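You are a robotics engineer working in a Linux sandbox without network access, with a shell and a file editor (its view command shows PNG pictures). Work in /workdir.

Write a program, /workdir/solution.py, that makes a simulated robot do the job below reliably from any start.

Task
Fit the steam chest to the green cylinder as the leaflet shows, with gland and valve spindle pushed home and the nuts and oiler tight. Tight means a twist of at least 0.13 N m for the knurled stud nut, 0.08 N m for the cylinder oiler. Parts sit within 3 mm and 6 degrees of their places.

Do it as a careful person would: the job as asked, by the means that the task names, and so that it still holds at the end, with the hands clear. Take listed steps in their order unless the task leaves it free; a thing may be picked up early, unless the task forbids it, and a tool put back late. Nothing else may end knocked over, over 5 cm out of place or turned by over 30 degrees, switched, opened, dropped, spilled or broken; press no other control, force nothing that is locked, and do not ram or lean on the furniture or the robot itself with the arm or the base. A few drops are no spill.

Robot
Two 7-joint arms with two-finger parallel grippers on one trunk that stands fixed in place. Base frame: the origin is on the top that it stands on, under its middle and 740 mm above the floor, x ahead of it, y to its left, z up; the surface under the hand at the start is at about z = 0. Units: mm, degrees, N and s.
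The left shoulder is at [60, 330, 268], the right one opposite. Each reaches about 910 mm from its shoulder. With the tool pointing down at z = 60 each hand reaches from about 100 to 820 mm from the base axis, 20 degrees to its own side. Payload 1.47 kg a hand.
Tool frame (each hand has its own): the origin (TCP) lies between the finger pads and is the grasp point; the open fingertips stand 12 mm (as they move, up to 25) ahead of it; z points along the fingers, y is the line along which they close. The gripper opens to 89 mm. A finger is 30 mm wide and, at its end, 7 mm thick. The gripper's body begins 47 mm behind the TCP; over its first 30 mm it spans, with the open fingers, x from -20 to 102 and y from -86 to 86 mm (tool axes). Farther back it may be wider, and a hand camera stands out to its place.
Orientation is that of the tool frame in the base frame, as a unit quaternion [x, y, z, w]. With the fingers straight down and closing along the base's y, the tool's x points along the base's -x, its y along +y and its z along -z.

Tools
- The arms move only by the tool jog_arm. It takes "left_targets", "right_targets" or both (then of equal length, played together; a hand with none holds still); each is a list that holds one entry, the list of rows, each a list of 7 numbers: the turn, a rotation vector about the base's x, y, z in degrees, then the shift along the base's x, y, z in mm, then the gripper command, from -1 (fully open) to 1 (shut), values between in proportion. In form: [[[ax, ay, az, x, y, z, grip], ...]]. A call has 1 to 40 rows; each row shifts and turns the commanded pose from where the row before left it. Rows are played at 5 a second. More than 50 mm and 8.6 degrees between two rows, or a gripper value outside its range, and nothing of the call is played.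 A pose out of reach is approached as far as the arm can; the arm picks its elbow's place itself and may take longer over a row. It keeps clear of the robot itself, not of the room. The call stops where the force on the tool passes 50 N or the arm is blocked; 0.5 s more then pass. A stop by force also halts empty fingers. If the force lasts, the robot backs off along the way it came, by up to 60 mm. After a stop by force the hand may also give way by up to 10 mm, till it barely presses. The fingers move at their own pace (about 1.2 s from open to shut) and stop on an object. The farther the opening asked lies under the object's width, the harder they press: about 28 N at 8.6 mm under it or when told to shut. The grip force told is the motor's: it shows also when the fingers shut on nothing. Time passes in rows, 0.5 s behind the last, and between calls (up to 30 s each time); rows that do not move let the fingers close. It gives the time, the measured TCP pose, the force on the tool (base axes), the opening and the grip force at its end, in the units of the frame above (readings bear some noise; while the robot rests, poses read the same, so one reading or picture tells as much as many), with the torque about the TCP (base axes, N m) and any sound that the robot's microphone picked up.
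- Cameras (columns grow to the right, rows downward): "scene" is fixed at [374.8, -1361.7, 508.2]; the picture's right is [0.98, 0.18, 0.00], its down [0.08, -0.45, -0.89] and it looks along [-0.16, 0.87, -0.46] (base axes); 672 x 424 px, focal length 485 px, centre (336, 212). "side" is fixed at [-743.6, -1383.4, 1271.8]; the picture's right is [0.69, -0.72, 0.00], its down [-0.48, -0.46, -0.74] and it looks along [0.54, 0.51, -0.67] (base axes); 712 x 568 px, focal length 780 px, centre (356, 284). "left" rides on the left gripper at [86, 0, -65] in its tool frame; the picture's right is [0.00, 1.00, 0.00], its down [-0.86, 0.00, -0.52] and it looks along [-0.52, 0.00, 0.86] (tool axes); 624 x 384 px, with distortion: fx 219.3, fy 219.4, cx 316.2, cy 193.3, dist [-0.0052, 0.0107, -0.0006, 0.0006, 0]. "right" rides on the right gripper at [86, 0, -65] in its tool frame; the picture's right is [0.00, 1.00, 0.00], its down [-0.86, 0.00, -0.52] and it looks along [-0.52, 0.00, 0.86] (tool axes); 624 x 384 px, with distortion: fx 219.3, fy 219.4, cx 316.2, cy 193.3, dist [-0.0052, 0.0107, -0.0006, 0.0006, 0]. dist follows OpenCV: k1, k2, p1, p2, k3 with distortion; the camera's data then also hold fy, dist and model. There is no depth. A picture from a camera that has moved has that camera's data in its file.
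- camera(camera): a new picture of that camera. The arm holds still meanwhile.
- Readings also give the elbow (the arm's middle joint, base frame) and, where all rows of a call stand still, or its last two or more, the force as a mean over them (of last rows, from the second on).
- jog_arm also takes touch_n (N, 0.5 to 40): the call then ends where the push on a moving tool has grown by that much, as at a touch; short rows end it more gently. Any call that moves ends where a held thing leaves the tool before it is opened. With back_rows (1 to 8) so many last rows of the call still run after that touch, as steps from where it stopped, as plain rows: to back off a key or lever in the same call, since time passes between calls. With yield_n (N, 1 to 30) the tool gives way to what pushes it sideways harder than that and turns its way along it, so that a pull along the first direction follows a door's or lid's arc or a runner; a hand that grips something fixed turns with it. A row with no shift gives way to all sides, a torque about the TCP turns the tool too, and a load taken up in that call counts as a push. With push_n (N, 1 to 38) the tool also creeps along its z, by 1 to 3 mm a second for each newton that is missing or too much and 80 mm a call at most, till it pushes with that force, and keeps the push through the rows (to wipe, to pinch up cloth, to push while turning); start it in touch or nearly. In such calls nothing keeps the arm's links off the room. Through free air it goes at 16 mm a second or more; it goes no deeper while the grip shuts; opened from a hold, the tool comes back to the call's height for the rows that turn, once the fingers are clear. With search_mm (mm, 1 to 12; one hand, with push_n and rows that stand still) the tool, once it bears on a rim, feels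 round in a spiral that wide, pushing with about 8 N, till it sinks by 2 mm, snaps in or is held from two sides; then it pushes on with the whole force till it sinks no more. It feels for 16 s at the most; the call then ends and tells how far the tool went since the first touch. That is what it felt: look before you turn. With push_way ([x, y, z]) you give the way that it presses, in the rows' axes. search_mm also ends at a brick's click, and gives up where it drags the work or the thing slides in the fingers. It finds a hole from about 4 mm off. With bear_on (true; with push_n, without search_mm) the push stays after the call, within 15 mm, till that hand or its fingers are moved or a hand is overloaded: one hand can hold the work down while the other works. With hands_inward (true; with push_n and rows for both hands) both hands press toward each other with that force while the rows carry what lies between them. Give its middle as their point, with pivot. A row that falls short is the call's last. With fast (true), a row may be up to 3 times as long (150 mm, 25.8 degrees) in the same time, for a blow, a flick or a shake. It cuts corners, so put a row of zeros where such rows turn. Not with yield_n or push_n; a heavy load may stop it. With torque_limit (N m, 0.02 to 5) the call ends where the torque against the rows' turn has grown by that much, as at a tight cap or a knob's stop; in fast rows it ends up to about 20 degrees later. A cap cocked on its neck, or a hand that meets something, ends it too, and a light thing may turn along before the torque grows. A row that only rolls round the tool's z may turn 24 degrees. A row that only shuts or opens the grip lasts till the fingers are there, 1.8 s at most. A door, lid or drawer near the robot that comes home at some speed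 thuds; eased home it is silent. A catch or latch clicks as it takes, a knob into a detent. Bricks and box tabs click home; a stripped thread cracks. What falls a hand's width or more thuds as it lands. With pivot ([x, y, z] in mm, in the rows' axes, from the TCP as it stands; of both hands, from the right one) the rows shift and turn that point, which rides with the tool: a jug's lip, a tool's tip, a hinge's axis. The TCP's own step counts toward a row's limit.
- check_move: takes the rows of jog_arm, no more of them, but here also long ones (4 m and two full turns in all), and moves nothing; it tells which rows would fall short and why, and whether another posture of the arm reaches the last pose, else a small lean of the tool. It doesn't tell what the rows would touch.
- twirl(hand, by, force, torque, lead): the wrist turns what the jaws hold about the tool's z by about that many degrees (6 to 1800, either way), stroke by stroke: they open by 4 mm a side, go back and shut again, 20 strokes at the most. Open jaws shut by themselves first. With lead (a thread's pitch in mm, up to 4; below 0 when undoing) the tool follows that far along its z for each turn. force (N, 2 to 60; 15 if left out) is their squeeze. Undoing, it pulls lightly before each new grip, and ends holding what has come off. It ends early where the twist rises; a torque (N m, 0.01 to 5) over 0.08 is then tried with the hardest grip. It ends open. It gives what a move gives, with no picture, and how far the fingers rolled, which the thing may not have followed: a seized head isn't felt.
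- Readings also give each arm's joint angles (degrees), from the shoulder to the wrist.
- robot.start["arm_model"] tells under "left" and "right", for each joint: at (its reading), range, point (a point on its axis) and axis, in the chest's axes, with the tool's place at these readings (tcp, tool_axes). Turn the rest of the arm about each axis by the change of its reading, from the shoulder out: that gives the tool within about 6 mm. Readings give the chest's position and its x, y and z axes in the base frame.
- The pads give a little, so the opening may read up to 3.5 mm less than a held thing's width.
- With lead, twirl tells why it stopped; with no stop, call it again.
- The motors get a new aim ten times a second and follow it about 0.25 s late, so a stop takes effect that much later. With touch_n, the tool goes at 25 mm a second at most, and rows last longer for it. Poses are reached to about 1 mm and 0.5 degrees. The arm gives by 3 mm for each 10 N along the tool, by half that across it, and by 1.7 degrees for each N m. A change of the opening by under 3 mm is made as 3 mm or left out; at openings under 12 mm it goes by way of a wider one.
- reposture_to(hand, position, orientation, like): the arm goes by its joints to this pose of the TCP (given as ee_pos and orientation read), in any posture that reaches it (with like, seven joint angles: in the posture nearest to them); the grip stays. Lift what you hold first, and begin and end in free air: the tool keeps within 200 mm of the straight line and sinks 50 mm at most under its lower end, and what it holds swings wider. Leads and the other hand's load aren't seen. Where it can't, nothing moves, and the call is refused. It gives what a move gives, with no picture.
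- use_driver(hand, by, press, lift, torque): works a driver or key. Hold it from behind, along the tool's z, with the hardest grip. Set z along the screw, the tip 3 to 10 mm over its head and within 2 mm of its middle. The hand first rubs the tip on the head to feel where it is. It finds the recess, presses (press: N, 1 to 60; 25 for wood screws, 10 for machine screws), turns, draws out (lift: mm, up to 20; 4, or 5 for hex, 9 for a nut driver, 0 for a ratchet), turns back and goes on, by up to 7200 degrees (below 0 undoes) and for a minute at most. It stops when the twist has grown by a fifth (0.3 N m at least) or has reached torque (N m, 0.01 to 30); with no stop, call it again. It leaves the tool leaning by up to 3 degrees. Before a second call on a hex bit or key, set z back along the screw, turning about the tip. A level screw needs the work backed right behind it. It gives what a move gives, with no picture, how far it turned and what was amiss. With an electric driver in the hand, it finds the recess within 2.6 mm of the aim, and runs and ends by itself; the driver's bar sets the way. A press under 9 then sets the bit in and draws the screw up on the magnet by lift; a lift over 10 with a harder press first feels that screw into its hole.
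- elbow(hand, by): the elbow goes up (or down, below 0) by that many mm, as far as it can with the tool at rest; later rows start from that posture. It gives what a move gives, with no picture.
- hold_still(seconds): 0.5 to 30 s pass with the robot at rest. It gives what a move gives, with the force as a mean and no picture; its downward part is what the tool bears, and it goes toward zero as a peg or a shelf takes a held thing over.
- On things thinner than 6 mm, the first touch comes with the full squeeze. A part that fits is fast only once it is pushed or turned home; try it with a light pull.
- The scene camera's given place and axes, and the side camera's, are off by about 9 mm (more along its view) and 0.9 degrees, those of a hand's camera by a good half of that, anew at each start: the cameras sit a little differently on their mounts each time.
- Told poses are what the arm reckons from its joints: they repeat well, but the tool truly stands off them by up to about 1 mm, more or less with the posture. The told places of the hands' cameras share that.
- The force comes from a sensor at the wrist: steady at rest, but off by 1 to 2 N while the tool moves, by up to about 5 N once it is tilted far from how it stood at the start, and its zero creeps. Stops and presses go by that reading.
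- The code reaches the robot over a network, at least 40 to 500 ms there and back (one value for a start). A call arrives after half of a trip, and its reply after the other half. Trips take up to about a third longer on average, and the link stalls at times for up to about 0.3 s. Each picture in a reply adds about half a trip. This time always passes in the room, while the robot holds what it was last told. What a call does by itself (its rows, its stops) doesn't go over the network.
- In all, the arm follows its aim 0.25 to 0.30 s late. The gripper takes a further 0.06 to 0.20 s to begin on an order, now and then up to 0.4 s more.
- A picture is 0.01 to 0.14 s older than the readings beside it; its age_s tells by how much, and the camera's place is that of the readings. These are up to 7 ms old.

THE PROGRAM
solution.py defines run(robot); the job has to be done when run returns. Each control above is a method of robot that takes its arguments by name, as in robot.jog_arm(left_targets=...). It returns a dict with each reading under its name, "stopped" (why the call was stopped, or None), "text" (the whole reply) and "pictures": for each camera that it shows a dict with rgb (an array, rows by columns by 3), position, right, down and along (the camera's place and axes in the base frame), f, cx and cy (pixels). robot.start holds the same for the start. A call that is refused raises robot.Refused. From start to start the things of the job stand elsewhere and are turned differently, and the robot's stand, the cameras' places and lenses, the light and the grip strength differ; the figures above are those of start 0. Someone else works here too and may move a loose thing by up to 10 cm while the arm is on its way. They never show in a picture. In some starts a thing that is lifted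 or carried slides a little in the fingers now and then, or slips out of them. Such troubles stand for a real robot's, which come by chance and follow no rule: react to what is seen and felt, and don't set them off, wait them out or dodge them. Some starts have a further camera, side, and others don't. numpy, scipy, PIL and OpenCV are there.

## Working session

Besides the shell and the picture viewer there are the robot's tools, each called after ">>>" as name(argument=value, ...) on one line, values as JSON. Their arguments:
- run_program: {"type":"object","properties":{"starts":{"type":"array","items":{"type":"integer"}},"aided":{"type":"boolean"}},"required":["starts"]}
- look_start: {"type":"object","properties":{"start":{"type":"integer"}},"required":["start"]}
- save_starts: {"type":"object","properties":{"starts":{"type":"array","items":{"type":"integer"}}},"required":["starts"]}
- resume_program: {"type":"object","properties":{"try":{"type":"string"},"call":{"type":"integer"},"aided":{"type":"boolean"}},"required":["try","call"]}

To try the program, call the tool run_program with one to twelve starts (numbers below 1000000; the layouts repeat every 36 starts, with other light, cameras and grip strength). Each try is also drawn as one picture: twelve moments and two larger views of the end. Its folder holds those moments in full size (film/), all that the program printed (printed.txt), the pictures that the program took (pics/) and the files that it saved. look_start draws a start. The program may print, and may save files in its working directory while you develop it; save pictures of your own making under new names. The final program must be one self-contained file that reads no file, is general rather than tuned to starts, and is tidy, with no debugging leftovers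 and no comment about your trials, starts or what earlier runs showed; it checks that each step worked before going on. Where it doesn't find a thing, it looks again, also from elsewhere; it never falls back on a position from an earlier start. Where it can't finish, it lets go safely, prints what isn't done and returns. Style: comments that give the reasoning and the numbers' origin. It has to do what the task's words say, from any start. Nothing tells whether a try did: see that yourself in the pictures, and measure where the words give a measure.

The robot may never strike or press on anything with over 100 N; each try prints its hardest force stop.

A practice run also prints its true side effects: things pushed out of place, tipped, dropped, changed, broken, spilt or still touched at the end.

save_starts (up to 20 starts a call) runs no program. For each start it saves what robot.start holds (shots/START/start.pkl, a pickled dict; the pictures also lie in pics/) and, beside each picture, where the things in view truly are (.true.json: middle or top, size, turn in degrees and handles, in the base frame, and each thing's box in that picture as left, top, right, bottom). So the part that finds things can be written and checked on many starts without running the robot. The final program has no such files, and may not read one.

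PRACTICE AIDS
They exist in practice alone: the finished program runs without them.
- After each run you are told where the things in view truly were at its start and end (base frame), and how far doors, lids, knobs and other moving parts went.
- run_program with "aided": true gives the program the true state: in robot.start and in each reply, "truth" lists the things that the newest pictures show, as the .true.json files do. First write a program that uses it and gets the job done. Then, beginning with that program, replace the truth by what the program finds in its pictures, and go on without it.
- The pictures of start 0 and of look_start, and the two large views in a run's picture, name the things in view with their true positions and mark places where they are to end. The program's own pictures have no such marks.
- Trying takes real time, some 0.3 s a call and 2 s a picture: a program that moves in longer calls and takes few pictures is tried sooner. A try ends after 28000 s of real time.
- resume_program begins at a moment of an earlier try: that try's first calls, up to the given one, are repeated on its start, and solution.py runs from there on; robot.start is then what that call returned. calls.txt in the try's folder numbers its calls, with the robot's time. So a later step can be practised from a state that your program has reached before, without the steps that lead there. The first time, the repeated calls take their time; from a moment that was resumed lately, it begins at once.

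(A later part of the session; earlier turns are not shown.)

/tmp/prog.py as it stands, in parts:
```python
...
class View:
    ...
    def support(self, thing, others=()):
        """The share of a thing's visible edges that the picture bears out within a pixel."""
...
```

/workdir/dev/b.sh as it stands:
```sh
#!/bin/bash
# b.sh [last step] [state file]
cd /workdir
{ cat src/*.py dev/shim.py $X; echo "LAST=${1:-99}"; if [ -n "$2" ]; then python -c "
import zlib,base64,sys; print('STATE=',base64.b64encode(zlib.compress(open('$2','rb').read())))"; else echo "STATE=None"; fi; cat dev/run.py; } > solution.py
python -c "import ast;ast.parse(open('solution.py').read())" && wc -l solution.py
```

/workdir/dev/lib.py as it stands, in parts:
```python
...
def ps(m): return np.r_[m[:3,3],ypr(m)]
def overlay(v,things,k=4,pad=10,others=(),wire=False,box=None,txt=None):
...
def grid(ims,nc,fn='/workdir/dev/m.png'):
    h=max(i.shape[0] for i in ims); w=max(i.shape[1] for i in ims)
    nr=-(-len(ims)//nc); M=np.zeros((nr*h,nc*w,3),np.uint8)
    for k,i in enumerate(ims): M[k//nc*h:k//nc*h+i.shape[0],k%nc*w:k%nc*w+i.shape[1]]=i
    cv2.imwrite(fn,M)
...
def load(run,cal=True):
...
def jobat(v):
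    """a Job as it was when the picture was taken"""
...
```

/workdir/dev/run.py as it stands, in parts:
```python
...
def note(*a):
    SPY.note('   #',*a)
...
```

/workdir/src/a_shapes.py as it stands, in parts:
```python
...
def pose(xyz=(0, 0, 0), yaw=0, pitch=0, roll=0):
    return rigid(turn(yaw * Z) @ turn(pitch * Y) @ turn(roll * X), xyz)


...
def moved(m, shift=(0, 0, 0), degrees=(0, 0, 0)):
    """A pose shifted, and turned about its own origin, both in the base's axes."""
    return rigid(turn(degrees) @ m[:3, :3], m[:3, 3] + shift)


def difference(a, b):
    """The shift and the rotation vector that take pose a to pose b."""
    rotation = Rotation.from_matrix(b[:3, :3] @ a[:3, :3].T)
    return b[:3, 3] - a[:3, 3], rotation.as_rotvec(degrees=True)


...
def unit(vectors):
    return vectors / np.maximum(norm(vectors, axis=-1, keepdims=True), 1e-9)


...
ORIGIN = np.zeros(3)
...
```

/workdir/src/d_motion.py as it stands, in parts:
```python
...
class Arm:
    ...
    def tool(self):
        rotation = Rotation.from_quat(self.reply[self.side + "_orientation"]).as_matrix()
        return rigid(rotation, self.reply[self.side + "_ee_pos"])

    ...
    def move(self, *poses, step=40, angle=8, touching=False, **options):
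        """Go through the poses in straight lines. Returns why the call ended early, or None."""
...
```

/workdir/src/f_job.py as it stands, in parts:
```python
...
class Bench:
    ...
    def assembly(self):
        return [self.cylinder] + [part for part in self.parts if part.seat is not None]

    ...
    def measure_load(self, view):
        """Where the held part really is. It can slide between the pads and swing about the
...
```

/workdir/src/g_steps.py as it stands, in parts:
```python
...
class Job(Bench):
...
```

>>> run_program(starts=[5,1,13,20,8], aided=true)

```text
start 5: the program ran to its end; ended at 171 s after 67 calls; force stops 0; side effects: none; picture: runs/038_start5/film.png
truly, at the start (base frame, mm): copper gasket middle [208.0, 308.0, 21.0], turned -84.0 degrees; steam chest middle [375.0, 160.0, 13.0], turned -134.0 degrees; slide valve middle [186.0, 191.0, 11.0], turned 128.0 degrees; brass gland middle [337.0, -248.0, 10.0], turned 81.0 degrees; valve spindle middle [280.0, -324.0, 25.0], turned -91.0 degrees; copper gasket middle [303.0, 318.0, 21.0], turned -84.0 degrees; chest cover middle [332.0, -135.0, 13.0], turned -175.0 degrees; cylinder oiler middle [440.0, -246.0, 12.0], turned 30.0 degrees; knurled stud nut middle [471.0, -3.0, 6.0], turned 140.0 degrees; knurled stud nut middle [140.0, 20.0, 6.0], turned 61.0 degrees; knurled stud nut middle [409.0, 60.0, 6.0], turned -169.0 degrees; knurled stud nut middle [244.0, -230.0, 6.0], turned -122.0 degrees; green cylinder middle [296.0, -4.0, 65.0], turned -90.0 degrees; leaflet middle [610.0, 1.0, 133.0], turned -90.0 degrees; spindle rest middle [280.0, -327.0, 14.0], turned -91.0 degrees; gasket rack middle [255.0, 313.0, 10.0], turned -84.0 degrees
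truly, at the end (base frame, mm): copper gasket middle [208.0, 308.0, 21.0], turned -84.0 degrees; steam chest middle [375.0, 160.0, 13.0], turned -134.0 degrees; slide valve middle [186.0, 191.0, 11.0], turned 128.0 degrees; brass gland middle [337.0, -248.0, 10.0], turned 81.0 degrees; valve spindle middle [280.0, -324.0, 25.0], turned -91.0 degrees; copper gasket middle [313.0, 291.0, 21.0], turned -89.0 degrees; chest cover middle [332.0, -135.0, 13.0], turned -175.0 degrees; cylinder oiler middle [440.0, -246.0, 12.0], turned 30.0 degrees; knurled stud nut middle [471.0, -3.0, 6.0], turned 140.0 degrees; knurled stud nut middle [140.0, 20.0, 6.0], turned 61.0 degrees; knurled stud nut middle [409.0, 60.0, 6.0], turned -169.0 degrees; knurled stud nut middle [244.0, -230.0, 6.0], turned -122.0 degrees; gasket rack middle [255.0, 313.0, 10.0], turned -84.0 degrees; domed hub cap middle [381.0, 505.0, 12.0], turned -90.0 degrees; steel spoke middle [256.0, 525.0, 22.0], turned 1.0 degrees; peg board middle [356.0, 580.0, 10.0], turned -90.0 degrees
1 the first gasket : the gasket slipped out of the fingers 58
1 the first gasket : neither arm can get at the gasket 64
1 the first gasket : neither arm can get at the gasket 67
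FAIL 1 the first gasket Setback('neither arm can get at the gasket') 171

start 1: the program ran to its end; ended at 624 s after 219 calls; force stops 0; side effects: sc gland is still touched; picture: runs/038_start1/film.png
truly, at the start (base frame, mm): copper gasket middle [338.0, 426.0, 21.0], turned -89.0 degrees; steam chest middle [162.0, 66.0, 13.0], turned 41.0 degrees; slide valve middle [220.0, 320.0, 11.0], turned -33.0 degrees; brass gland middle [458.0, -149.0, 10.0], turned 120.0 degrees; valve spindle middle [98.0, -102.0, 25.0], turned -102.0 degrees; copper gasket middle [434.0, 427.0, 21.0], turned -89.0 degrees; chest cover middle [367.0, 289.0, 13.0], turned -88.0 degrees; cylinder oiler middle [342.0, -30.0, 12.0], turned -76.0 degrees; knurled stud nut middle [398.0, -52.0, 6.0], turned -10.0 degrees; knurled stud nut middle [168.0, -207.0, 6.0], turned 66.0 degrees; knurled stud nut middle [186.0, -156.0, 6.0], turned -127.0 degrees; knurled stud nut middle [184.0, -17.0, 6.0], turned 116.0 degrees; green cylinder middle [296.0, 96.0, 65.0], turned -90.0 degrees; gasket rack middle [386.0, 427.0, 10.0], turned -89.0 degrees; leaflet middle [596.0, 157.0, 133.0], turned -91.0 degrees; domed hub cap middle [381.0, 605.0, 12.0], turned -90.0 degrees
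truly, at the end (base frame, mm): copper gasket middle [287.0, 121.0, 79.0], turned 87.0 degrees; steam chest middle [288.0, 121.0, 93.0], turned -92.0 degrees; slide valve middle [288.0, 123.0, 89.0], turned 88.0 degrees; brass gland middle [295.0, 59.0, 90.0], turned -93.0 degrees; valve spindle middle [98.0, -102.0, 25.0], turned -102.0 degrees; copper gasket middle [434.0, 427.0, 21.0], turned -89.0 degrees; chest cover middle [367.0, 289.0, 13.0], turned -88.0 degrees; cylinder oiler middle [342.0, -30.0, 12.0], turned -76.0 degrees; knurled stud nut middle [398.0, -52.0, 6.0], turned -10.0 degrees; knurled stud nut middle [168.0, -207.0, 6.0], turned 66.0 degrees; knurled stud nut middle [186.0, -156.0, 6.0], turned -127.0 degrees; knurled stud nut middle [184.0, -17.0, 6.0], turned 116.0 degrees; green cylinder middle [287.0, 102.0, 65.0], turned -92.0 degrees; spindle rest middle [97.0, -105.0, 14.0], turned -102.0 degrees; leaflet middle [596.0, 157.0, 133.0], turned -91.0 degrees; idler gear middle [131.0, -540.0, 19.0], turned -73.0 degrees
4 the gland : the gland catches 12 mm short of its seat 149
4 the gland : the gland catches 13 mm short of its seat 184
4 the gland : the gland catches 14 mm short of its seat 219
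FAIL 4 the gland Setback('the gland catches 14 mm short of its seat') 624

start 13: the program ran to its end; ended at 598 s after 286 calls; force stops 0; side effects: none; picture: runs/038_start13/film.png
truly, at the start (base frame, mm): copper gasket middle [328.0, 263.0, 21.0], turned -119.0 degrees; steam chest middle [236.0, 51.0, 13.0], turned 16.0 degrees; slide valve middle [146.0, -32.0, 11.0], turned 61.0 degrees; brass gland middle [197.0, -180.0, 10.0], turned 177.0 degrees; valve spindle middle [201.0, -365.0, 25.0], turned -118.0 degrees; copper gasket middle [411.0, 215.0, 21.0], turned -119.0 degrees; chest cover middle [386.0, 75.0, 13.0], turned 97.0 degrees; cylinder oiler middle [353.0, -352.0, 12.0], turned 4.0 degrees; knurled stud nut middle [404.0, -109.0, 6.0], turned -80.0 degrees; knurled stud nut middle [520.0, -329.0, 6.0], turned 49.0 degrees; knurled stud nut middle [194.0, -81.0, 6.0], turned 43.0 degrees; knurled stud nut middle [180.0, -277.0, 6.0], turned -164.0 degrees; leaflet middle [597.0, -5.0, 133.0], turned -92.0 degrees; gasket rack middle [370.0, 239.0, 10.0], turned -119.0 degrees; green cylinder middle [296.0, -104.0, 65.0], turned -90.0 degrees; spindle rest middle [199.0, -367.0, 14.0], turned -118.0 degrees
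truly, at the end (base frame, mm): copper gasket middle [328.0, 263.0, 21.0], turned -119.0 degrees; steam chest middle [296.0, -84.0, 93.0], turned -90.0 degrees; slide valve middle [296.0, -85.0, 89.0], turned 90.0 degrees; brass gland middle [296.0, -134.0, 92.0], turned -91.0 degrees; valve spindle middle [201.0, -365.0, 25.0], turned -118.0 degrees; copper gasket middle [295.0, -84.0, 79.0], turned 90.0 degrees; chest cover middle [386.0, 75.0, 13.0], turned 97.0 degrees; cylinder oiler middle [353.0, -352.0, 12.0], turned 4.0 degrees; knurled stud nut middle [404.0, -109.0, 6.0], turned -80.0 degrees; knurled stud nut middle [520.0, -329.0, 6.0], turned 49.0 degrees; knurled stud nut middle [194.0, -81.0, 6.0], turned 43.0 degrees; knurled stud nut middle [180.0, -277.0, 6.0], turned -164.0 degrees; spindle rest middle [199.0, -367.0, 14.0], turned -118.0 degrees; green cylinder middle [296.0, -104.0, 65.0], turned -90.0 degrees; steel spoke middle [256.0, 581.0, 22.0], turned 1.0 degrees; steel spoke middle [256.0, 542.0, 22.0], turned 0.0 degrees
3 the chest : the chest catches 27 mm short of its seat 113
5 the valve spindle : the spindle could not be made out from close by 208
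5 the valve spindle : the spindle could not be made out from close by 247
5 the valve spindle : the spindle could not be made out from close by 286
FAIL 5 the valve spindle Setback('the spindle could not be made out from close by') 598

start 20: the program ran to its end; ended at 442 s after 209 calls; force stops 0; side effects: none; picture: runs/038_start20/film.png
truly, at the start (base frame, mm): copper gasket middle [363.0, 335.0, 21.0], turned -99.0 degrees; steam chest middle [155.0, 133.0, 13.0], turned -66.0 degrees; slide valve middle [98.0, 30.0, 11.0], turned -113.0 degrees; brass gland middle [333.0, -365.0, 10.0], turned -154.0 degrees; valve spindle middle [290.0, -261.0, 25.0], turned -123.0 degrees; copper gasket middle [458.0, 320.0, 21.0], turned -99.0 degrees; chest cover middle [404.0, 176.0, 13.0], turned -51.0 degrees; cylinder oiler middle [384.0, -57.0, 12.0], turned 120.0 degrees; knurled stud nut middle [364.0, -142.0, 6.0], turned 172.0 degrees; knurled stud nut middle [184.0, -27.0, 6.0], turned 40.0 degrees; knurled stud nut middle [438.0, -174.0, 6.0], turned 119.0 degrees; knurled stud nut middle [119.0, -108.0, 6.0], turned 49.0 degrees; green cylinder middle [296.0, -4.0, 65.0], turned -90.0 degrees; leaflet middle [598.0, 20.0, 133.0], turned -88.0 degrees; spindle rest middle [288.0, -264.0, 14.0], turned -123.0 degrees; gasket rack middle [410.0, 328.0, 10.0], turned -99.0 degrees
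truly, at the end (base frame, mm): copper gasket middle [296.0, 15.0, 79.0], turned 91.0 degrees; steam chest middle [296.0, 14.0, 93.0], turned -89.0 degrees; slide valve middle [296.0, 17.0, 89.0], turned -89.0 degrees; brass gland middle [333.0, -365.0, 10.0], turned -154.0 degrees; valve spindle middle [290.0, -261.0, 25.0], turned -123.0 degrees; copper gasket middle [458.0, 320.0, 21.0], turned -99.0 degrees; chest cover middle [404.0, 176.0, 13.0], turned -51.0 degrees; cylinder oiler middle [384.0, -57.0, 12.0], turned 120.0 degrees; knurled stud nut middle [364.0, -142.0, 6.0], turned 172.0 degrees; knurled stud nut middle [184.0, -27.0, 6.0], turned 40.0 degrees; knurled stud nut middle [438.0, -174.0, 6.0], turned 119.0 degrees; knurled stud nut middle [119.0, -108.0, 6.0], turned 49.0 degrees; steel spoke middle [256.0, 681.0, 22.0], turned 1.0 degrees; steel spoke middle [256.0, 642.0, 22.0], turned 0.0 degrees; leaflet middle [425.0, -850.0, 133.0], turned -90.0 degrees; steel spoke middle [256.0, 603.0, 22.0], turned -1.0 degrees
3 the chest : the chest slipped out of the fingers 109
3 the chest : the arm fell short of its aim 140
3 the chest : no chest is to be seen 209
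FAIL 3 the chest Setback('no chest is to be seen') 441

start 8: the program ran to its end; ended at 480 s after 219 calls; force stops 0; side effects: none; picture: runs/038_start8/film.png
truly, at the start (base frame, mm): copper gasket middle [275.0, 239.0, 21.0], turned -79.0 degrees; steam chest middle [409.0, 7.0, 13.0], turned 92.0 degrees; slide valve middle [198.0, 48.0, 11.0], turned -130.0 degrees; brass gland middle [111.0, -86.0, 10.0], turned -71.0 degrees; valve spindle middle [230.0, -211.0, 25.0], turned -79.0 degrees; copper gasket middle [369.0, 256.0, 21.0], turned -79.0 degrees; chest cover middle [91.0, 99.0, 13.0], turned -53.0 degrees; cylinder oiler middle [300.0, -160.0, 12.0], turned 133.0 degrees; knurled stud nut middle [376.0, -71.0, 6.0], turned -110.0 degrees; knurled stud nut middle [266.0, -304.0, 6.0], turned 134.0 degrees; knurled stud nut middle [201.0, -66.0, 6.0], turned -150.0 degrees; knurled stud nut middle [410.0, 145.0, 6.0], turned 152.0 degrees; leaflet middle [575.0, 84.0, 133.0], turned -88.0 degrees; gasket rack middle [322.0, 247.0, 10.0], turned -79.0 degrees; green cylinder middle [296.0, -4.0, 65.0], turned -90.0 degrees; spindle rest middle [230.0, -214.0, 14.0], turned -79.0 degrees
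truly, at the end (base frame, mm): copper gasket middle [295.0, 16.0, 79.0], turned 90.0 degrees; steam chest middle [295.0, 16.0, 93.0], turned -90.0 degrees; slide valve middle [295.0, 18.0, 89.0], turned -90.0 degrees; brass gland middle [295.0, -33.0, 92.0], turned -90.0 degrees; valve spindle middle [295.0, -7.0, 92.0], turned -90.0 degrees; copper gasket middle [295.0, 15.0, 107.0], turned 91.0 degrees; chest cover middle [91.0, 99.0, 13.0], turned -53.0 degrees; cylinder oiler middle [300.0, -160.0, 12.0], turned 133.0 degrees; knurled stud nut middle [376.0, -71.0, 6.0], turned -110.0 degrees; knurled stud nut middle [266.0, -304.0, 6.0], turned 134.0 degrees; knurled stud nut middle [201.0, -66.0, 6.0], turned -150.0 degrees; knurled stud nut middle [410.0, 145.0, 6.0], turned 152.0 degrees; green cylinder middle [295.0, -3.0, 65.0], turned -90.0 degrees; gasket rack middle [322.0, 247.0, 10.0], turned -79.0 degrees; steel spoke middle [256.0, 681.0, 22.0], turned 1.0 degrees; steel spoke middle [256.0, 642.0, 22.0], turned 0.0 degrees
7 the cover : the arm fell short of its aim 210
 recover: the arm fell short of its aim
7 the cover : the arm fell short of its aim 215
 recover: the arm fell short of its aim
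7 the cover : the arm fell short of its aim 219
FAIL 7 the cover Setback('the arm fell short of its aim') 480
```

```bash
cd /workdir && dev/L 038_start8 1 170 | grep -v "^[0-9]* camera" | sed 's/ T \[[^]]*\]//' | awk '/#|=====|stopped|push_n/ || NR>120' | head -90
```

```text
===== 1 the first gasket cpu 33 real 109
62 131s l 40 {'touch_n': 3} [296.5 13.8 133.5 89.9 0.2 0. ] e [-0.3 -0.8 27. ] F [-0.1,0.2,-0.1] w 58.0 J7 -36.7 stopped in row 20: TOUCH
 # slide gasket 35.1 [-0.39 -0.95 -0. ]
63 132s l 3 {'push_n': 4,'push_way': [0.0,0.0,-1.0]} [296.5 13.7 133.4 89.9 0.2 0. ] e [ 0. -0.1 -0.1] F [-0.5,1.1,3.9] w 58.0 J7 -36.6 
 # press 35.0 [-0.39 -1.05 -0. ]
64 139s l 3 {'push_n': 4,'push_way': [0.0,0.0,-1.0],'search_mm': 2.5} [294.6 16.7 105.8 89.2 -6.5 -4.2] e [ -1.9 3. -27.6] F [0.6,0.3,-0.2] w 58.0 J7 -38
 # press 7.4 [-2.31 1.9 0. ]
65 140s l 3 {'touch_n': 3} [294.6 16.5 105.8 89.2 -6.5 -4.2] e [-0. -0.2 2.9] F [0.4,0.1,0.6] w 58.0 J7 -38.5 stopped in row 3: TOUCH
 # slide gasket 7.4 [-2.31 1.7 0. ]
66 141s l 3 {'push_n': 4,'push_way': [0.0,0.0,-1.0]} [294.7 16.4 105.4 89.2 -6.3 -4.1] e [ 0.1 -0.1 -0.4] F [-0.6,1.0,4.4] w 58.0 J7 -38.4 
 # press 7.0 [-2.21 1.6 0. ]
67 158s l 3 {'push_n': 4,'push_way': [0.0,0.0,-1.0],'search_mm': 2.5} [293.5 16.6 103.5 90.2 -6.9 -4.9] e [-1.2 0.2 -1.9] F [4.6,-0.1,0.3] w 58.0 J7 -
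 # press 5.1 [-3.41 1.8 0. ]
 # slide gasket 5.2 [-3.41 1.8 0. ]
 # seated gasket [ 0.1 -0.33 0.14] [-0. -0.33 0.27] 0.99
===== 2 the slide valve cpu 35 real 198
90 198s r 8 {'touch_n': 3} [297.3 15.4 110.8 -0.1 -0.6 0.1] e [0.5 0.2 3.6] F [-0.5,0.0,0.4] w 30.0 J7 -124.7 stopped in row 7: TOUCH
 # slide valve 2.3 [0.46 0.27 0. ]
91 200s r 3 {'push_n': 4,'push_way': [0.0,0.0,-1.0]} [297.3 15.4 110.8 -0.1 -0.6 -0. ] e [0. 0. 0.] F [-1.1,-0.6,3.0] w 30.0 J7 -124.6 
 # press 2.3 [0.46 0.27 0. ]
92 216s r 3 {'push_n': 4,'push_way': [0.0,0.0,-1.0],'search_mm': 1.5} [294.7 17.2 108.2 0.7 -0.5 0.2] e [-2.6 1.8 -2.6] F [0.3,0.3,2.7] w 30.0 J7 -1
 # press -0.3 [-2.15 2.07 -0. ]
93 218s r 1 {'touch_n': 3} [294.8 17.1 108.3 0.7 -0.6 0.2] e [ 0.1 -0.1 1.3] F [0.4,0.4,0.9] w 30.0 J7 -125.0 stopped in row 1: TOUCH
 # slide valve -0.2 [-2.05 1.97 -0. ]
 # seated valve [-1.83 -0.97 -0.7 ] [ 0.83 -0.39 0.64] 0.98
===== 3 the chest cpu 40 real 262
116 256s r 40 {'touch_n': 3} [295.1 12. 142.6 -90.2 -0.2 -0.1] e [-0.2 0.9 26.2] F [0.2,0.8,-5.4] w 58.0 J7 -36.0 stopped in row 20: TOUCH
 # slide chest 33.1 [-0.13 1.01 0. ]
117 257s r 3 {'push_n': 4,'push_way': [0.0,0.0,-1.0]} [295.3 12.1 142.5 -90.2 -0.1 -0.1] e [ 0.2 0.1 -0.1] F [0.0,0.6,-1.0] w 58.0 J7 -35.9 
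 # press 33.0 [0.07 1.11 0. ]
118 264s r 3 {'push_n': 4,'push_way': [0.0,0.0,-1.0],'search_mm': 2.5} [296.1 11.7 112.2 -90.3 -2.6 -2.8] e [ 0.8 -0.4 -30.3] F [0.6,0.9,-5.3] w 58.0
 # press 2.7 [0.83 0.68 0. ]
119 266s r 4 {'touch_n': 3} [296.1 11.7 112.2 -90.3 -2.5 -2.5] e [-0. -0. 4.2] F [0.6,0.8,-5.2] w 58.0 J7 -40.0 stopped in row 3: TOUCH
 # slide chest 2.7 [0.83 0.68 0. ]
120 267s r 3 {'push_n': 4,'push_way': [0.0,0.0,-1.0]} [296.1 11.8 111.9 -90.3 -2.3 -2.4] e [ 0. 0.1 -0.3] F [-0.3,0.7,-1.3] w 58.0 J7 -39.5 
 # press 2.4 [0.83 0.78 0. ]
121 284s r 3 {'push_n': 4,'push_way': [0.0,0.0,-1.0],'search_mm': 2.5} [295.5 12. 111. -89.7 -3.1 -1.6] e [-0.6 0.2 -0.9] F [1.2,0.1,-2.5] w 58.0 J7 
 # press 1.5 [0.23 0.98 0. ]
122 285s r 3 {'touch_n': 3} [295.2 11.8 110.6 -89.8 -2.6 -1.5] e [-0.3 -0.2 2.6] F [0.6,0.8,-5.5] w 58.0 J7 -39.2 stopped in row 3: TOUCH
 # slide chest 1.1 [-0.07 0.78 0. ]
 # seated chest [ 0.49 -0.61 -0.28] [-0.23 -0.18 0.1 ] 0.97
===== 4 the gland cpu 41 real 321
143 315s r 19 {'touch_n': 3} [295.7 -61.7 113.7 -90. -0.3 0.3] e [ 0.3 -12.2 -0.1] F [-0.2,-1.1,-0.4] w 22.8 J7 -45.7 stopped in row 12: TOUCH
 # slide gland 9.5 [ 0.33 0. -0.16]
144 316s r 3 {'push_n': 4,'push_way': [-0.0,1.0,0.0]} [295.8 -61.6 113.3 -90.2 -0.1 0.2] e [ 0.1 0.1 -0.4] F [-0.2,-5.4,1.0] w 22.8 J7 -45.4 
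 # press 9.4 [ 0.43 0. -0.56]
145 320s r 3 {'push_n': 4,'push_way': [-0.0,1.0,0.0],'search_mm': 3} [295.6 -51.4 113. -89.6 -0.9 -0.6] e [-0.2 10.2 -0.3] F [-0.2,-0.9,0.1] w 22.8 J7
 # press -0.8 [ 0.24 0. -0.87]
146 321s r 2 {'touch_n': 3} [295.6 -51.4 112.8 -89.6 -0.8 -0.5] e [ 0. -1.7 -0.2] F [-0.2,-0.5,0.2] w 22.8 J7 -45.8 stopped in row 2: TOUCH
 # slide gland -0.8 [ 0.24 0. -1.07]
 # ease [-0.2 -0.5 0.2]
 # ease [-0.2 -0.2 0.1]
 # seated gland [0.25 0.1 0.02] [-2.79 0.49 -0.15] 0.92
===== 5 the valve spindle cpu 44 real 353
169 374s r 40 {'touch_n': 3} [294.6 -84.4 107.8 89.8 19.6 0.1] e [ 0.7 1.5 -0.4] F [0.5,-0.2,0.0] w 14.8 J7 159.8 
170 378s r 13 {'touch_n': 3} [295. -70.8 108.2 89.8 19.6 -0. ] e [ 1.1 -0.5 -0. ] F [0.8,-0.9,0.0] w 14.8 J7 158.3 stopped in row 13: TOUCH
 # slide spindle -0.9 [0.58 0. 0.46]
 # ease [ 0.8 -0.9 0. ]
171 378s r 1 [294.9 -70.8 108.1 89.8 19.6 -0. ] e [-0.1 0.6 -0.1] F [0.6,-0.7,-0.2] w 14.8 J7 158.3 
 # ease [ 0.6 -0.7 -0.2]
172 380s r 1 [294.8 -71.8 108.2 89.9 19.6 0. ] e [-0.2 -0.4 0. ] F [0.6,-0.3,0.3] w 26.7 J7 158.2 
173 381s r 3 [294.8 -71.3 118.1 89.9 19.6 0. ] e [-0.2 0.1 -0.1] F [0.6,-0.4,0.4] w 26.7 J7 158.2 
174 382s r 3 [294.4 -71.9 153.4 89.8 19.5 0. ] e [-0.4 -0.6 0.3] F [0.5,-0.2,0.4] w 26.7 J7 158.8 
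176 384s r 2 [294.6 -31.6 182.9 89.4 19.6 0.1] e [-0.4 0.3 -0.7] F [0.3,-0.4,0.3] w 88.8 J7 159.8 
 # seated spindle [ 0.29 -0.15 0.3 ] [-0. 0.14 0.31] 0.65
===== 6 the second gasket cpu 46 real 415
179 390s r 22 [ 160.5 -689.2 300.7 120. 0.1 -0.2] e [0.5 0.8 0.7] F [0.5,-0.1,0.2] w 88.8 J7 46.0 
181 394s l 18 [370. 256. 93. -79.1 0. 0.2] e [ 0.2 -0.6 -0.2] F [0.8,0.0,-0.2] w 72.0 J7 105.2 
183 396s l 1 [370.2 256.4 93.1 -79.1 -0.1 0.1] e [ 0.1 -0.2 -0.1] F [0.3,-0.2,-0.1] w 72.0 J7 105.2 
184 399s l 14 {'touch_n': 6} [369.6 256.4 38.7 -79.1 -0.2 0. ] e [-0.5 -0.2 0.5] F [0.3,-0.2,0.1] w 72.0 J7 110.0 
185 401s l 1 [369.7 256.4 38.9 -79.1 -0.2 0. ] e [-0.3 -0.2 0.6] F [0.3,0.0,0.8] w 58.0 J7 110.0 
186 402s l 3 [370.2 256.3 46.1 -79.1 -0.2 0. ] e [ 0.1 -0.3 -0.1] F [0.6,0.0,-0.9] w 58.0 J7 108.9 
187 403s l 3 [370.2 256.4 68.9 -79.1 0. 0.2] e [ 0.1 -0.2 0.7] F [0.5,-0.1,-0.7] w 58.0 J7 106.5 
189 409s l 26 [295.3 58.9 186.7 90. -0.2 0.3] e [ 0.6 -0.9 0.7] F [0.4,-0.4,-0.6] w 58.0 J7 -46.1 
191 411s l 3 [296.2 14.5 186.6 90.2 -0.1 -0.1] e [-0.1 -1.2 0.5] F [0.4,0.0,-0.8] w 58.0 J7 -40.3 
192 413s l 7 {'touch_n': 5} [296.7 14.7 152.4 90.2 -0.1 -0.1] e [ 0.4 -1. -0.4] F [0.5,-0.2,-0.8] w 58.0 J7 -39.6 
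193 415s l 20 {'touch_n': 3} [295.9 14.9 147.8 90.2 -0.1 -0.1] e [-0.5 -0.6 18.3] F [0.1,0.1,-0.4] w 58.0 J7 -39.5 stopped in row 7: TOUCH
 # slide gasket 23.0 [-0.44 -0.77 -0. ]
194 416s l 3 {'push_n': 4,'push_way': [0.0,0.0,-1.0]} [296. 15. 143.4 90.2 -0.1 -0.1] e [ 0.1 0.1 -4.4] F [0.2,-0.1,-0.5] w 58.0 J7 -39.4 
 # press 18.6 [-0.34 -0.68 -0. ]
195 419s l 12 {'touch_n': 3} [296.1 15. 132. 90.2 -0.1 -0.1] e [ 0.1 -0. 2.8] F [0.3,-0.1,0.1] w 58.0 J7 -39.0 stopped in row 12: TOUCH
 # slide gasket 7.2 [-0.24 -0.7 -0. ]
196 421s l 3 {'push_n': 4,'push_way': [0.0,0.0,-1.0]} [296.2 14.9 131.9 90.1 -0.2 0. ] e [ 0.1 -0.1 -0.1] F [-0.6,0.8,3.7] w 58.0 J7 -39.3 
 # press 7.1 [-0.14 -0.8 -0. ]
197 428s l 3 {'push_n': 4,'push_way': [0.0,0.0,-1.0],'search_mm': 2.5} [295.2 15.6 126.9 91.1 -0.5 0.2] e [-1. 0.7 -5. ] F [0.7,-0.3,0.6] w 58.0 J7 -
 # press 2.1 [-1.15 -0.11 -0. ]
198 429s l 2 {'touch_n': 3} [295.1 15.9 128.7 91.1 -0.6 0.2] e [-0.1 0.3 -0.5] F [0.9,-0.1,-0.6] w 58.0 J7 -38.8 
 # slide gasket 3.9 [-1.25 0.19 0. ]
199 430s l 1 [295.1 15.8 128.8 91.1 -0.6 0.2] e [-0.1 0.2 -0.4] F [0.4,-0.1,-0.1] w 70.0 J7 -38.8 
200 431s l 3 [295. 15.7 138.8 91.1 -0.6 0.2] e [-0.2 0.1 -0.4] F [0.0,0.0,-0.3] w 70.0 J7 -39.1 
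```

```bash
cd /workdir && dev/L 038_start1 2 200 | grep -v "^[0-9]* camera" | sed 's/ T \[[^]]*\]//' | awk '/#|=====|stopped|push_n/' | head -40;  dev/L 038_start13 3 200 | grep -v "^[0-9]* camera" | sed 's/ T \[[^]]*\]//' | awk '/#|=====|stopped|push_n/' | head -50
```

```text
===== 2 the slide valve cpu 28 real 176
85 189s l 8 {'touch_n': 3} [295.2 122.4 111.9 -90.2 20.1 -0.1] e [ 0.3 -1.1 3.7] F [0.0,-0.5,0.7] w 28.3 J7 90.9 stopped in row 8: TOUCH
 # slide valve 2.3 [ 0.29 -1.33 -0. ]
86 191s l 3 {'push_n': 4,'push_way': [0.0,0.0,-1.0]} [295.5 122.9 111.9 -90.1 20.1 0.1] e [0.3 0.5 0. ] F [-0.7,-0.3,3.3] w 28.3 J7 90.9 
 # press 2.3 [ 0.59 -0.83 -0. ]
87 208s l 3 {'push_n': 4,'push_way': [0.0,0.0,-1.0],'search_mm': 1.5} [293.7 124.4 109.8 -89.7 19.9 -0.5] e [-1.8 1.5 -2.1] F [-1.8,-0.6,4.9] w 28.3 J7 90.8 ['the left tool went si
 # press 0.2 [-1.21 0.66 0. ]
88 209s l 2 {'touch_n': 3} [293.6 124.8 109.7 -90.3 20. -0.3] e [-0.1 0.4 1.6] F [0.4,-0.2,1.0] w 28.3 J7 90.1 stopped in row 2: TOUCH
 # slide valve 0.1 [-1.31 1.06 0. ]
 # seated valve [-1.81 -1.55 -0.26] [ 0.31 -0.31 0.47] 0.77
===== 3 the chest cpu 30 real 235
111 243s l 40 {'touch_n': 3} [296.2 114. 159.6 89. 0. -0.2] e [-0.7 -0.5 43.3] F [-0.3,-0.2,-5.7] w 58.0 J7 -45.5 stopped in row 6: TOUCH
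 # slide chest 49.3 [-0.91 -0.44 -0. ]
112 244s l 3 {'push_n': 4,'push_way': [-0.0,0.0,-1.0]} [296.8 113.7 159.5 88.9 0. 0. ] e [ 0.6 -0.3 -0.1] F [-0.9,1.7,2.4] w 58.0 J7 -45.7 
 # press 49.2 [-0.31 -0.74 -0. ]
113 250s l 3 {'push_n': 4,'push_way': [-0.0,0.0,-1.0],'search_mm': 2.5} [292. 115.4 145.9 89. -3.1 -3.7] e [ -4.8 1.7 -13.6] F [0.1,0.4,-6.1] w 58.0 J7 -44.6 stopped in row 3: it 
 # press 35.6 [-5.1 0.91 0.01]
114 253s l 31 {'touch_n': 3} [291.9 115.5 135.3 89. -3.1 -3.6] e [-0.1 -0. 26.5] F [0.8,0.0,-6.3] w 58.0 J7 -44.8 stopped in row 11: TOUCH
 # slide chest 25.0 [-5.2 0.97 0.01]
115 254s l 3 {'push_n': 4,'push_way': [-0.0,0.0,-1.0]} [291.8 115.5 133.1 88.9 -3. -3.5] e [-0.1 0. -2.2] F [2.2,-1.0,-6.1] w 58.0 J7 -44.8 
 # press 22.8 [-5.29 0.96 0.01]
116 276s l 3 {'push_n': 4,'push_way': [-0.0,0.0,-1.0],'search_mm': 2.5} [286.7 118.2 109.8 86.8 -2.6 -2.1] e [ -5.1 2.7 -23.3] F [-2.4,-4.1,-4.6] w 58.0 J7 -48.5 ['the left tool wen
 # press -0.5 [-10.38 3.57 0.02]
117 278s l 1 {'touch_n': 3} [286.6 118.3 109.8 86.8 -2.6 -2.3] e [-0.1 0.1 1. ] F [0.9,-1.1,-5.2] w 58.0 J7 -48.3 stopped in row 1: TOUCH
 # slide chest -0.5 [-10.48 3.67 0.02]
 # seated chest [-1.33 -1.25 0.59] [-1.51 0.39 0.27] 0.2
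===== 4 the gland cpu 33 real 304
138 311s l 19 {'touch_n': 3} [292.3 40.6 116. -91.9 0.1 0.1] e [ -0.9 -16. 0.7] F [0.5,-0.6,-0.1] w 23.1 J7 142.6 stopped in row 9: TOUCH
 # slide gland 13.1 [-0.57 0.02 0.32]
139 312s l 3 {'push_n': 4,'push_way': [0.04,1.0,0.0]} [292.3 40.8 116.2 -92.1 0.4 0.3] e [0. 0.2 0.2] F [0.6,-4.6,-1.4] w 23.1 J7 142.3 
 # press 12.9 [-0.58 0.02 0.52]
140 330s l 3 {'push_n': 4,'push_way': [0.04,1.0,0.0],'search_mm': 3} [294.8 40.7 116.5 -91.8 0.3 -0.5] e [ 2.5 -0.1 0.3] F [0.1,-2.9,-0.1] w 23.1 J7 140.9 ['the left tool went sin
 # press 12.9 [ 1.92 -0.07 0.82]
141 331s l 13 {'touch_n': 3} [294.6 40.8 116.6 -91.9 0.5 -0.6] e [ -0.7 -15.3 0. ] F [0.1,-1.2,-0.1] w 23.1 J7 140.5 stopped in row 3: TOUCH
 # slide gland 12.8 [ 1.72 -0.06 0.92]
142 332s l 3 {'push_n': 4,'push_way': [0.04,1.0,0.0]} [294.5 40.7 116.8 -92.1 0.3 -1. ] e [-0.1 -0.1 0.2] F [0.2,-5.0,-1.3] w 23.1 J7 140.0 
 # press 12.9 [ 1.62 -0.06 1.12]
143 349s l 3 {'push_n': 4,'push_way': [0.04,1.0,0.0],'search_mm': 3} [294.9 40.9 114.5 -91.9 0.5 -1.6] e [ 0.4 0.2 -2.3] F [0.8,-3.8,0.7] w 23.1 J7 138.6 ['the left tool went since t
 # press 12.7 [ 2.02 -0.07 -1.18]
144 350s l 13 {'touch_n': 3} [294.2 40.7 114. -92.1 0.2 -1. ] e [ -1.2 -15.4 -0.6] F [0.1,-1.0,0.4] w 23.1 J7 139.6 stopped in row 3: TOUCH
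===== 3 the chest cpu 36 real 185
106 197s l 40 {'touch_n': 3} [296.1 -80.3 157.9 89.8 -1.8 -0.2] e [-0.1 -0.2 41.1] F [-0.2,-1.5,-6.8] w 58.0 J7 -29.6 stopped in row 7: TOUCH
 # slide chest 48.0 [-0.18 0.05 0. ]
107 199s l 3 {'push_n': 4,'push_way': [-0.0,0.0,-1.0]} [296.8 -80.4 154. 89.8 -1.9 -0.1] e [ 0.7 -0.1 -3.9] F [-0.2,-3.1,-5.1] w 58.0 J7 -29.6 
 # press 44.1 [ 0.53 -0.05 -0. ]
108 200s l 38 {'touch_n': 3} [296.5 -80.4 151.2 89.8 -1.8 -0.2] e [-0.2 -0.1 42.8] F [0.0,-1.7,-7.0] w 58.0 J7 -29.4 stopped in row 4: TOUCH
 # slide chest 41.3 [ 0.23 -0.06 -0. ]
109 201s l 3 {'push_n': 4,'push_way': [-0.0,0.0,-1.0]} [296.5 -80.6 147.6 89.8 -1.8 -0.2] e [ 0. -0.2 -3.6] F [0.4,-3.2,-5.3] w 58.0 J7 -29.3 
 # press 37.7 [ 0.24 -0.26 -0. ]
110 203s l 33 {'touch_n': 3} [296.1 -80.7 145.3 89.9 -1.7 -0.1] e [-0.3 -0.2 36.9] F [0.3,-2.0,-6.7] w 58.0 J7 -29.2 stopped in row 3: TOUCH
 # slide chest 35.4 [-0.15 -0.37 -0. ]
111 204s l 3 {'push_n': 4,'push_way': [-0.0,0.0,-1.0]} [296.7 -80.9 141.9 90. -1.8 -0.2] e [ 0.6 -0.2 -3.4] F [0.0,-2.9,-4.9] w 58.0 J7 -29.1 
 # press 32.0 [ 0.46 -0.57 -0. ]
112 205s l 28 {'touch_n': 3} [296.7 -80.7 140.5 89.8 -1.7 -0.1] e [ 0.1 0.1 32.1] F [-0.3,-1.7,-6.9] w 58.0 J7 -29.1 stopped in row 3: TOUCH
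 # slide chest 30.6 [ 0.46 -0.37 -0. ]
113 206s l 3 {'push_n': 4,'push_way': [-0.0,0.0,-1.0]} [296.7 -81. 136.9 89.8 -1.9 -0.1] e [ 0. -0.3 -3.6] F [0.3,-3.8,-5.1] w 58.0 J7 -28.9 
 # press 27.0 [ 0.47 -0.68 -0. ]
 # SETBACK the chest catches 27 mm short of its seat
119 218s l 7 {'touch_n': 2} [ 231.7 51.7 39.2 -163.4 -1.2 -0.1] e [-0.7 0.2 1.8] F [-0.2,-0.1,-6.4] w 58.0 J7 74.5 stopped in row 7: TOUCH
136 244s l 40 {'touch_n': 3} [295.5 -81.1 142.6 90.1 0.2 -0.2] e [ 0.4 -0.6 26.8] F [0.6,-1.7,-6.0] w 58.0 J7 -27.2 stopped in row 20: TOUCH
 # slide chest 32.9 [ 0.28 -0.51 -0. ]
137 246s l 3 {'push_n': 4,'push_way': [-0.0,0.0,-1.0]} [295.5 -81.1 142.5 90. 0.3 -0.2] e [ 0. 0. -0.1] F [0.6,-2.7,-1.5] w 58.0 J7 -27.1 
 # press 32.8 [ 0.28 -0.51 -0. ]
138 252s l 3 {'push_n': 4,'push_way': [-0.0,0.0,-1.0],'search_mm': 2.5} [295.4 -81. 111.3 89.8 -0.8 -1.9] e [ -0.1 0.1 -31.2] F [0.0,0.2,-5.0] w 58.0 J7 -25.1 stopped in row 3: it sa
 # press 1.6 [ 0.25 -0.44 -0. ]
139 253s l 3 {'touch_n': 3} [295.5 -81.1 111.4 89.8 -0.9 -1.9] e [ 0.1 -0.1 3.2] F [-0.3,-0.2,-5.3] w 58.0 J7 -25.0 stopped in row 3: TOUCH
 # slide chest 1.7 [ 0.35 -0.54 -0. ]
 # seated chest [ 0.42 0.38 -0.59] [-0.09 0.31 -0.02] 0.98
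===== 4 the gland cpu 39 real 265
160 285s l 18 {'touch_n': 3} [ 295.8 -162.2 114.3 89.7 -0. 0.2] e [ 0.1 -14.6 1. ] F [-0.1,-1.6,-1.2] w 22.8 J7 -21.0 stopped in row 9: TOUCH
 # slide gland 12.1 [ 0.79 -0.01 0.81]
161 287s l 3 {'push_n': 4,'push_way': [0.02,1.0,0.0]} [ 295.1 -162. 114.9 89.5 -0.2 0.1] e [-0.7 0.2 0.6] F [0.5,-4.6,-1.6] w 22.8 J7 -21.0 
 # press 11.9 [ 0.08 -0. 1.41]
162 291s l 3 {'push_n': 4,'push_way': [0.02,1.0,0.0],'search_mm': 3} [ 296.5 -152.1 113.5 89.5 1. 0.8] e [ 1.4 9.9 -1.4] F [0.1,-1.4,-0.9] w 22.8 J7 -21.9 stopped in row 3: it sank
 # press 2.0 [ 1.31 -0.02 -0. ]
163 292s l 4 {'touch_n': 3} [ 296.2 -152.1 114.1 89.5 1.1 0.8] e [-0.4 -4.5 0.6] F [-0.4,-0.5,-0.4] w 22.8 J7 -21.9 stopped in row 3: TOUCH
 # slide gland 2.0 [ 1.01 -0.02 0.6 ]
 # ease [-0.4 -0.5 -0.4]
 # ease [-0.4 -0.6 -0.5]
 # seated gland [ 0.44 -0.06 0.08] [ 1.26 -0.05 -0.92] 0.45
===== 5 the valve spindle cpu 42 real 305
 # SETBACK the spindle could not be made out from close by
 # SETBACK the spindle could not be made out from close by
 # SETBACK the spindle could not be made out from close by
```

```bash
cd /workdir && cat > dev/r6.py <<'E'
# overlay of the held part after measure_load: r6.py kind runglob
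exec(open('/workdir/dev/lib.py').read())
kind=sys.argv[1]; ims=[]
for run in sorted(sum([glob.glob('runs/'+g) for g in sys.argv[2:]],[])):
    for v in load(run[5:])[0]:
        if v.d.get('holding')!=kind or len(ims)>=int(os.environ.get('N',6)): continue
        j=jobat(v); a=v.arm; h=a.holding; b=a.in_hand
        try: j.measure_load(v)
        except Setback as e: print(e)
        d=difference(b,a.in_hand); print(run,v.n,'in hand',ps(b).round(1),'change',d[0],d[1],round(v.support(h,j.assembly()),2))
        ims.append(overlay(v,[h],None,pad=8,others=j.assembly(),txt=f'{run[5:]}:{v.n}'))
grid(ims,3)
E
python dev/r6.py valve '03[68]*'
```

```text
runs/036_start1 95 in hand [  6.8  -0.   33.9 180.  -20.  180. ] change [-0.6   1.16  0.  ] [-0.02  0.52  0.09] 0.92
runs/038_start1 82 in hand [   6.8   -0.    30.9 -180.   -20.  -180. ] change [-1.21  1.26  0.28] [-0.03  0.29  0.04] 0.94
runs/038_start13 77 in hand [  0.    0.   30.8 180.    0.  180. ] change [-1.34  0.19  9.61] [-0.16 -0.3   0.16] 0.93
runs/038_start20 84 in hand [  2.4  -0.   31.6   0.   10.  180. ] change [-0.41 -0.64  0.51] [-0.03  0.58  0.08] 0.92
runs/038_start8 87 in hand [  0.   -0.   30.7  90.    0.  180. ] change [ 1.01 -0.74  0.02] [ 0.04 -0.73  0.03] 1.0
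```

View /workdir/dev/m.png

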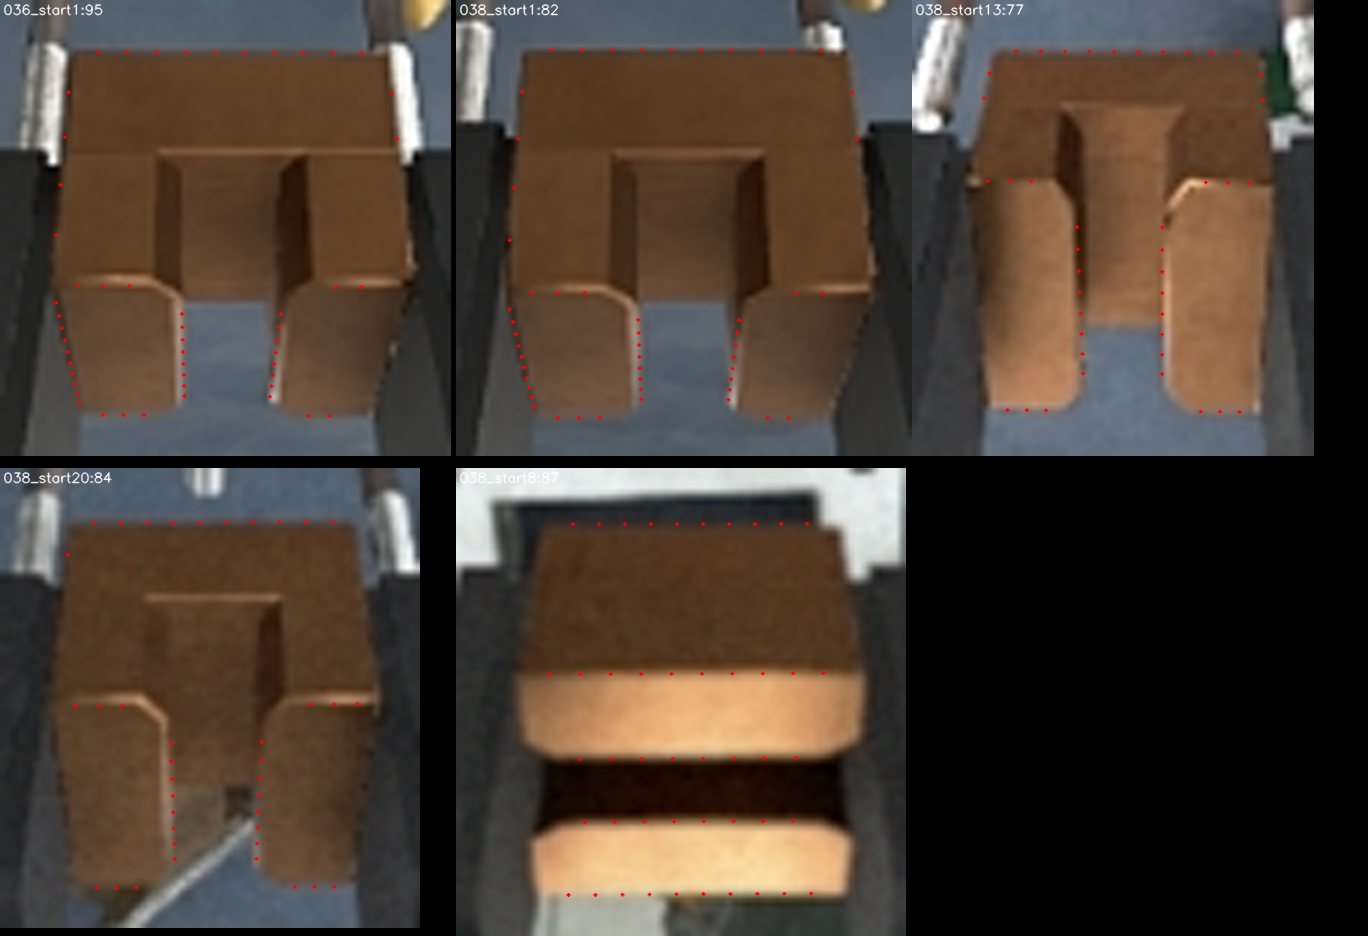

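```bash
cd /workdir && ls runs/038_start{13,8,20,1}/s0[1-7]* | tr '\n' ' '; cat > dev/x1.py <<'E'
def slide_in(self, arm, tool, way, end, near, search):
    way = self.cylinder.pose[:3, :3] @ way; kind=arm.holding.kind
    a=unit(np.cross(way,Y if abs(way[2])>.5 else Z)); b=np.cross(way,a)
    def left(): return float((tool(0)[:3, 3] - arm.tool[:3, 3]) @ way)
    start=left(); rng=np.random.default_rng(1); stop=12 if start>30 else end
    offs=[1.0*(np.cos(t)*a+np.sin(t)*b) for t in (0,1.57,3.14,4.71)]+[ORIGIN]
    for off in offs:
        arm.move(moved(tool(start),off)); arm.move(moved(tool(start),off)); F0=arm.force; res=[]
        goal=end if off is offs[-1] else stop
        for k in range(6):
            arm.move(moved(tool(goal),off), step=1.2, touch_n=3, touching=True)
            res.append(round(left(),1))
            if left()<max(near,goal+1): break
            here=moved(tool(left()),off); R=1.4
            ring=[moved(here,R*np.sin(np.pi*t)**.7*(np.cos(6*np.pi*t)*a+np.sin(6*np.pi*t)*b),.4*np.sin(10*np.pi*t)*way) for t in np.arange(1,25)/24.001]
            arm.move(*ring,push_n=3,push_way=[float(c) for c in way],touching=True)
            d=(arm.tool-tool(left()))[:3,3]; F=arm.force-F0; arm.aim=moved(arm.aim,((arm.tool-arm.aim)[:3,3]@way)*way)
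            lat=F-(F@way)*way; off=off+np.clip(0.2*lat,-.8,.8) if off is not offs[-1] else off
            res.append(('s',round(left(),1),d.round(1)[:2].tolist(),F.round(1).tolist()))
        note('TRIAL',kind,off.round(1),res)
        if goal!=end: arm.move(moved(tool(start),off),step=3,touching=True)
    return left()
Job.slide_in=slide_in
E
X=dev/x1.py dev/b.sh 4
```

```text
runs/038_start1/s01_45.pkl runs/038_start1/s02_71.pkl runs/038_start1/s03_94.pkl runs/038_start1/s04_123.pkl runs/038_start13/s01_45.pkl runs/038_start13/s02_66.pkl runs/038_start13/s03_86.pkl runs/038_start13/s04_145.pkl runs/038_start13/s05_170.pkl runs/038_start20/s01_48.pkl runs/038_start20/s02_71.pkl runs/038_start20/s03_93.pkl runs/038_start8/s01_48.pkl runs/038_start8/s02_74.pkl runs/038_start8/s03_99.pkl runs/038_start8/s04_128.pkl runs/038_start8/s05_153.pkl runs/038_start8/s06_177.pkl runs/038_start8/s07_204.pkl 1939 solution.py
```

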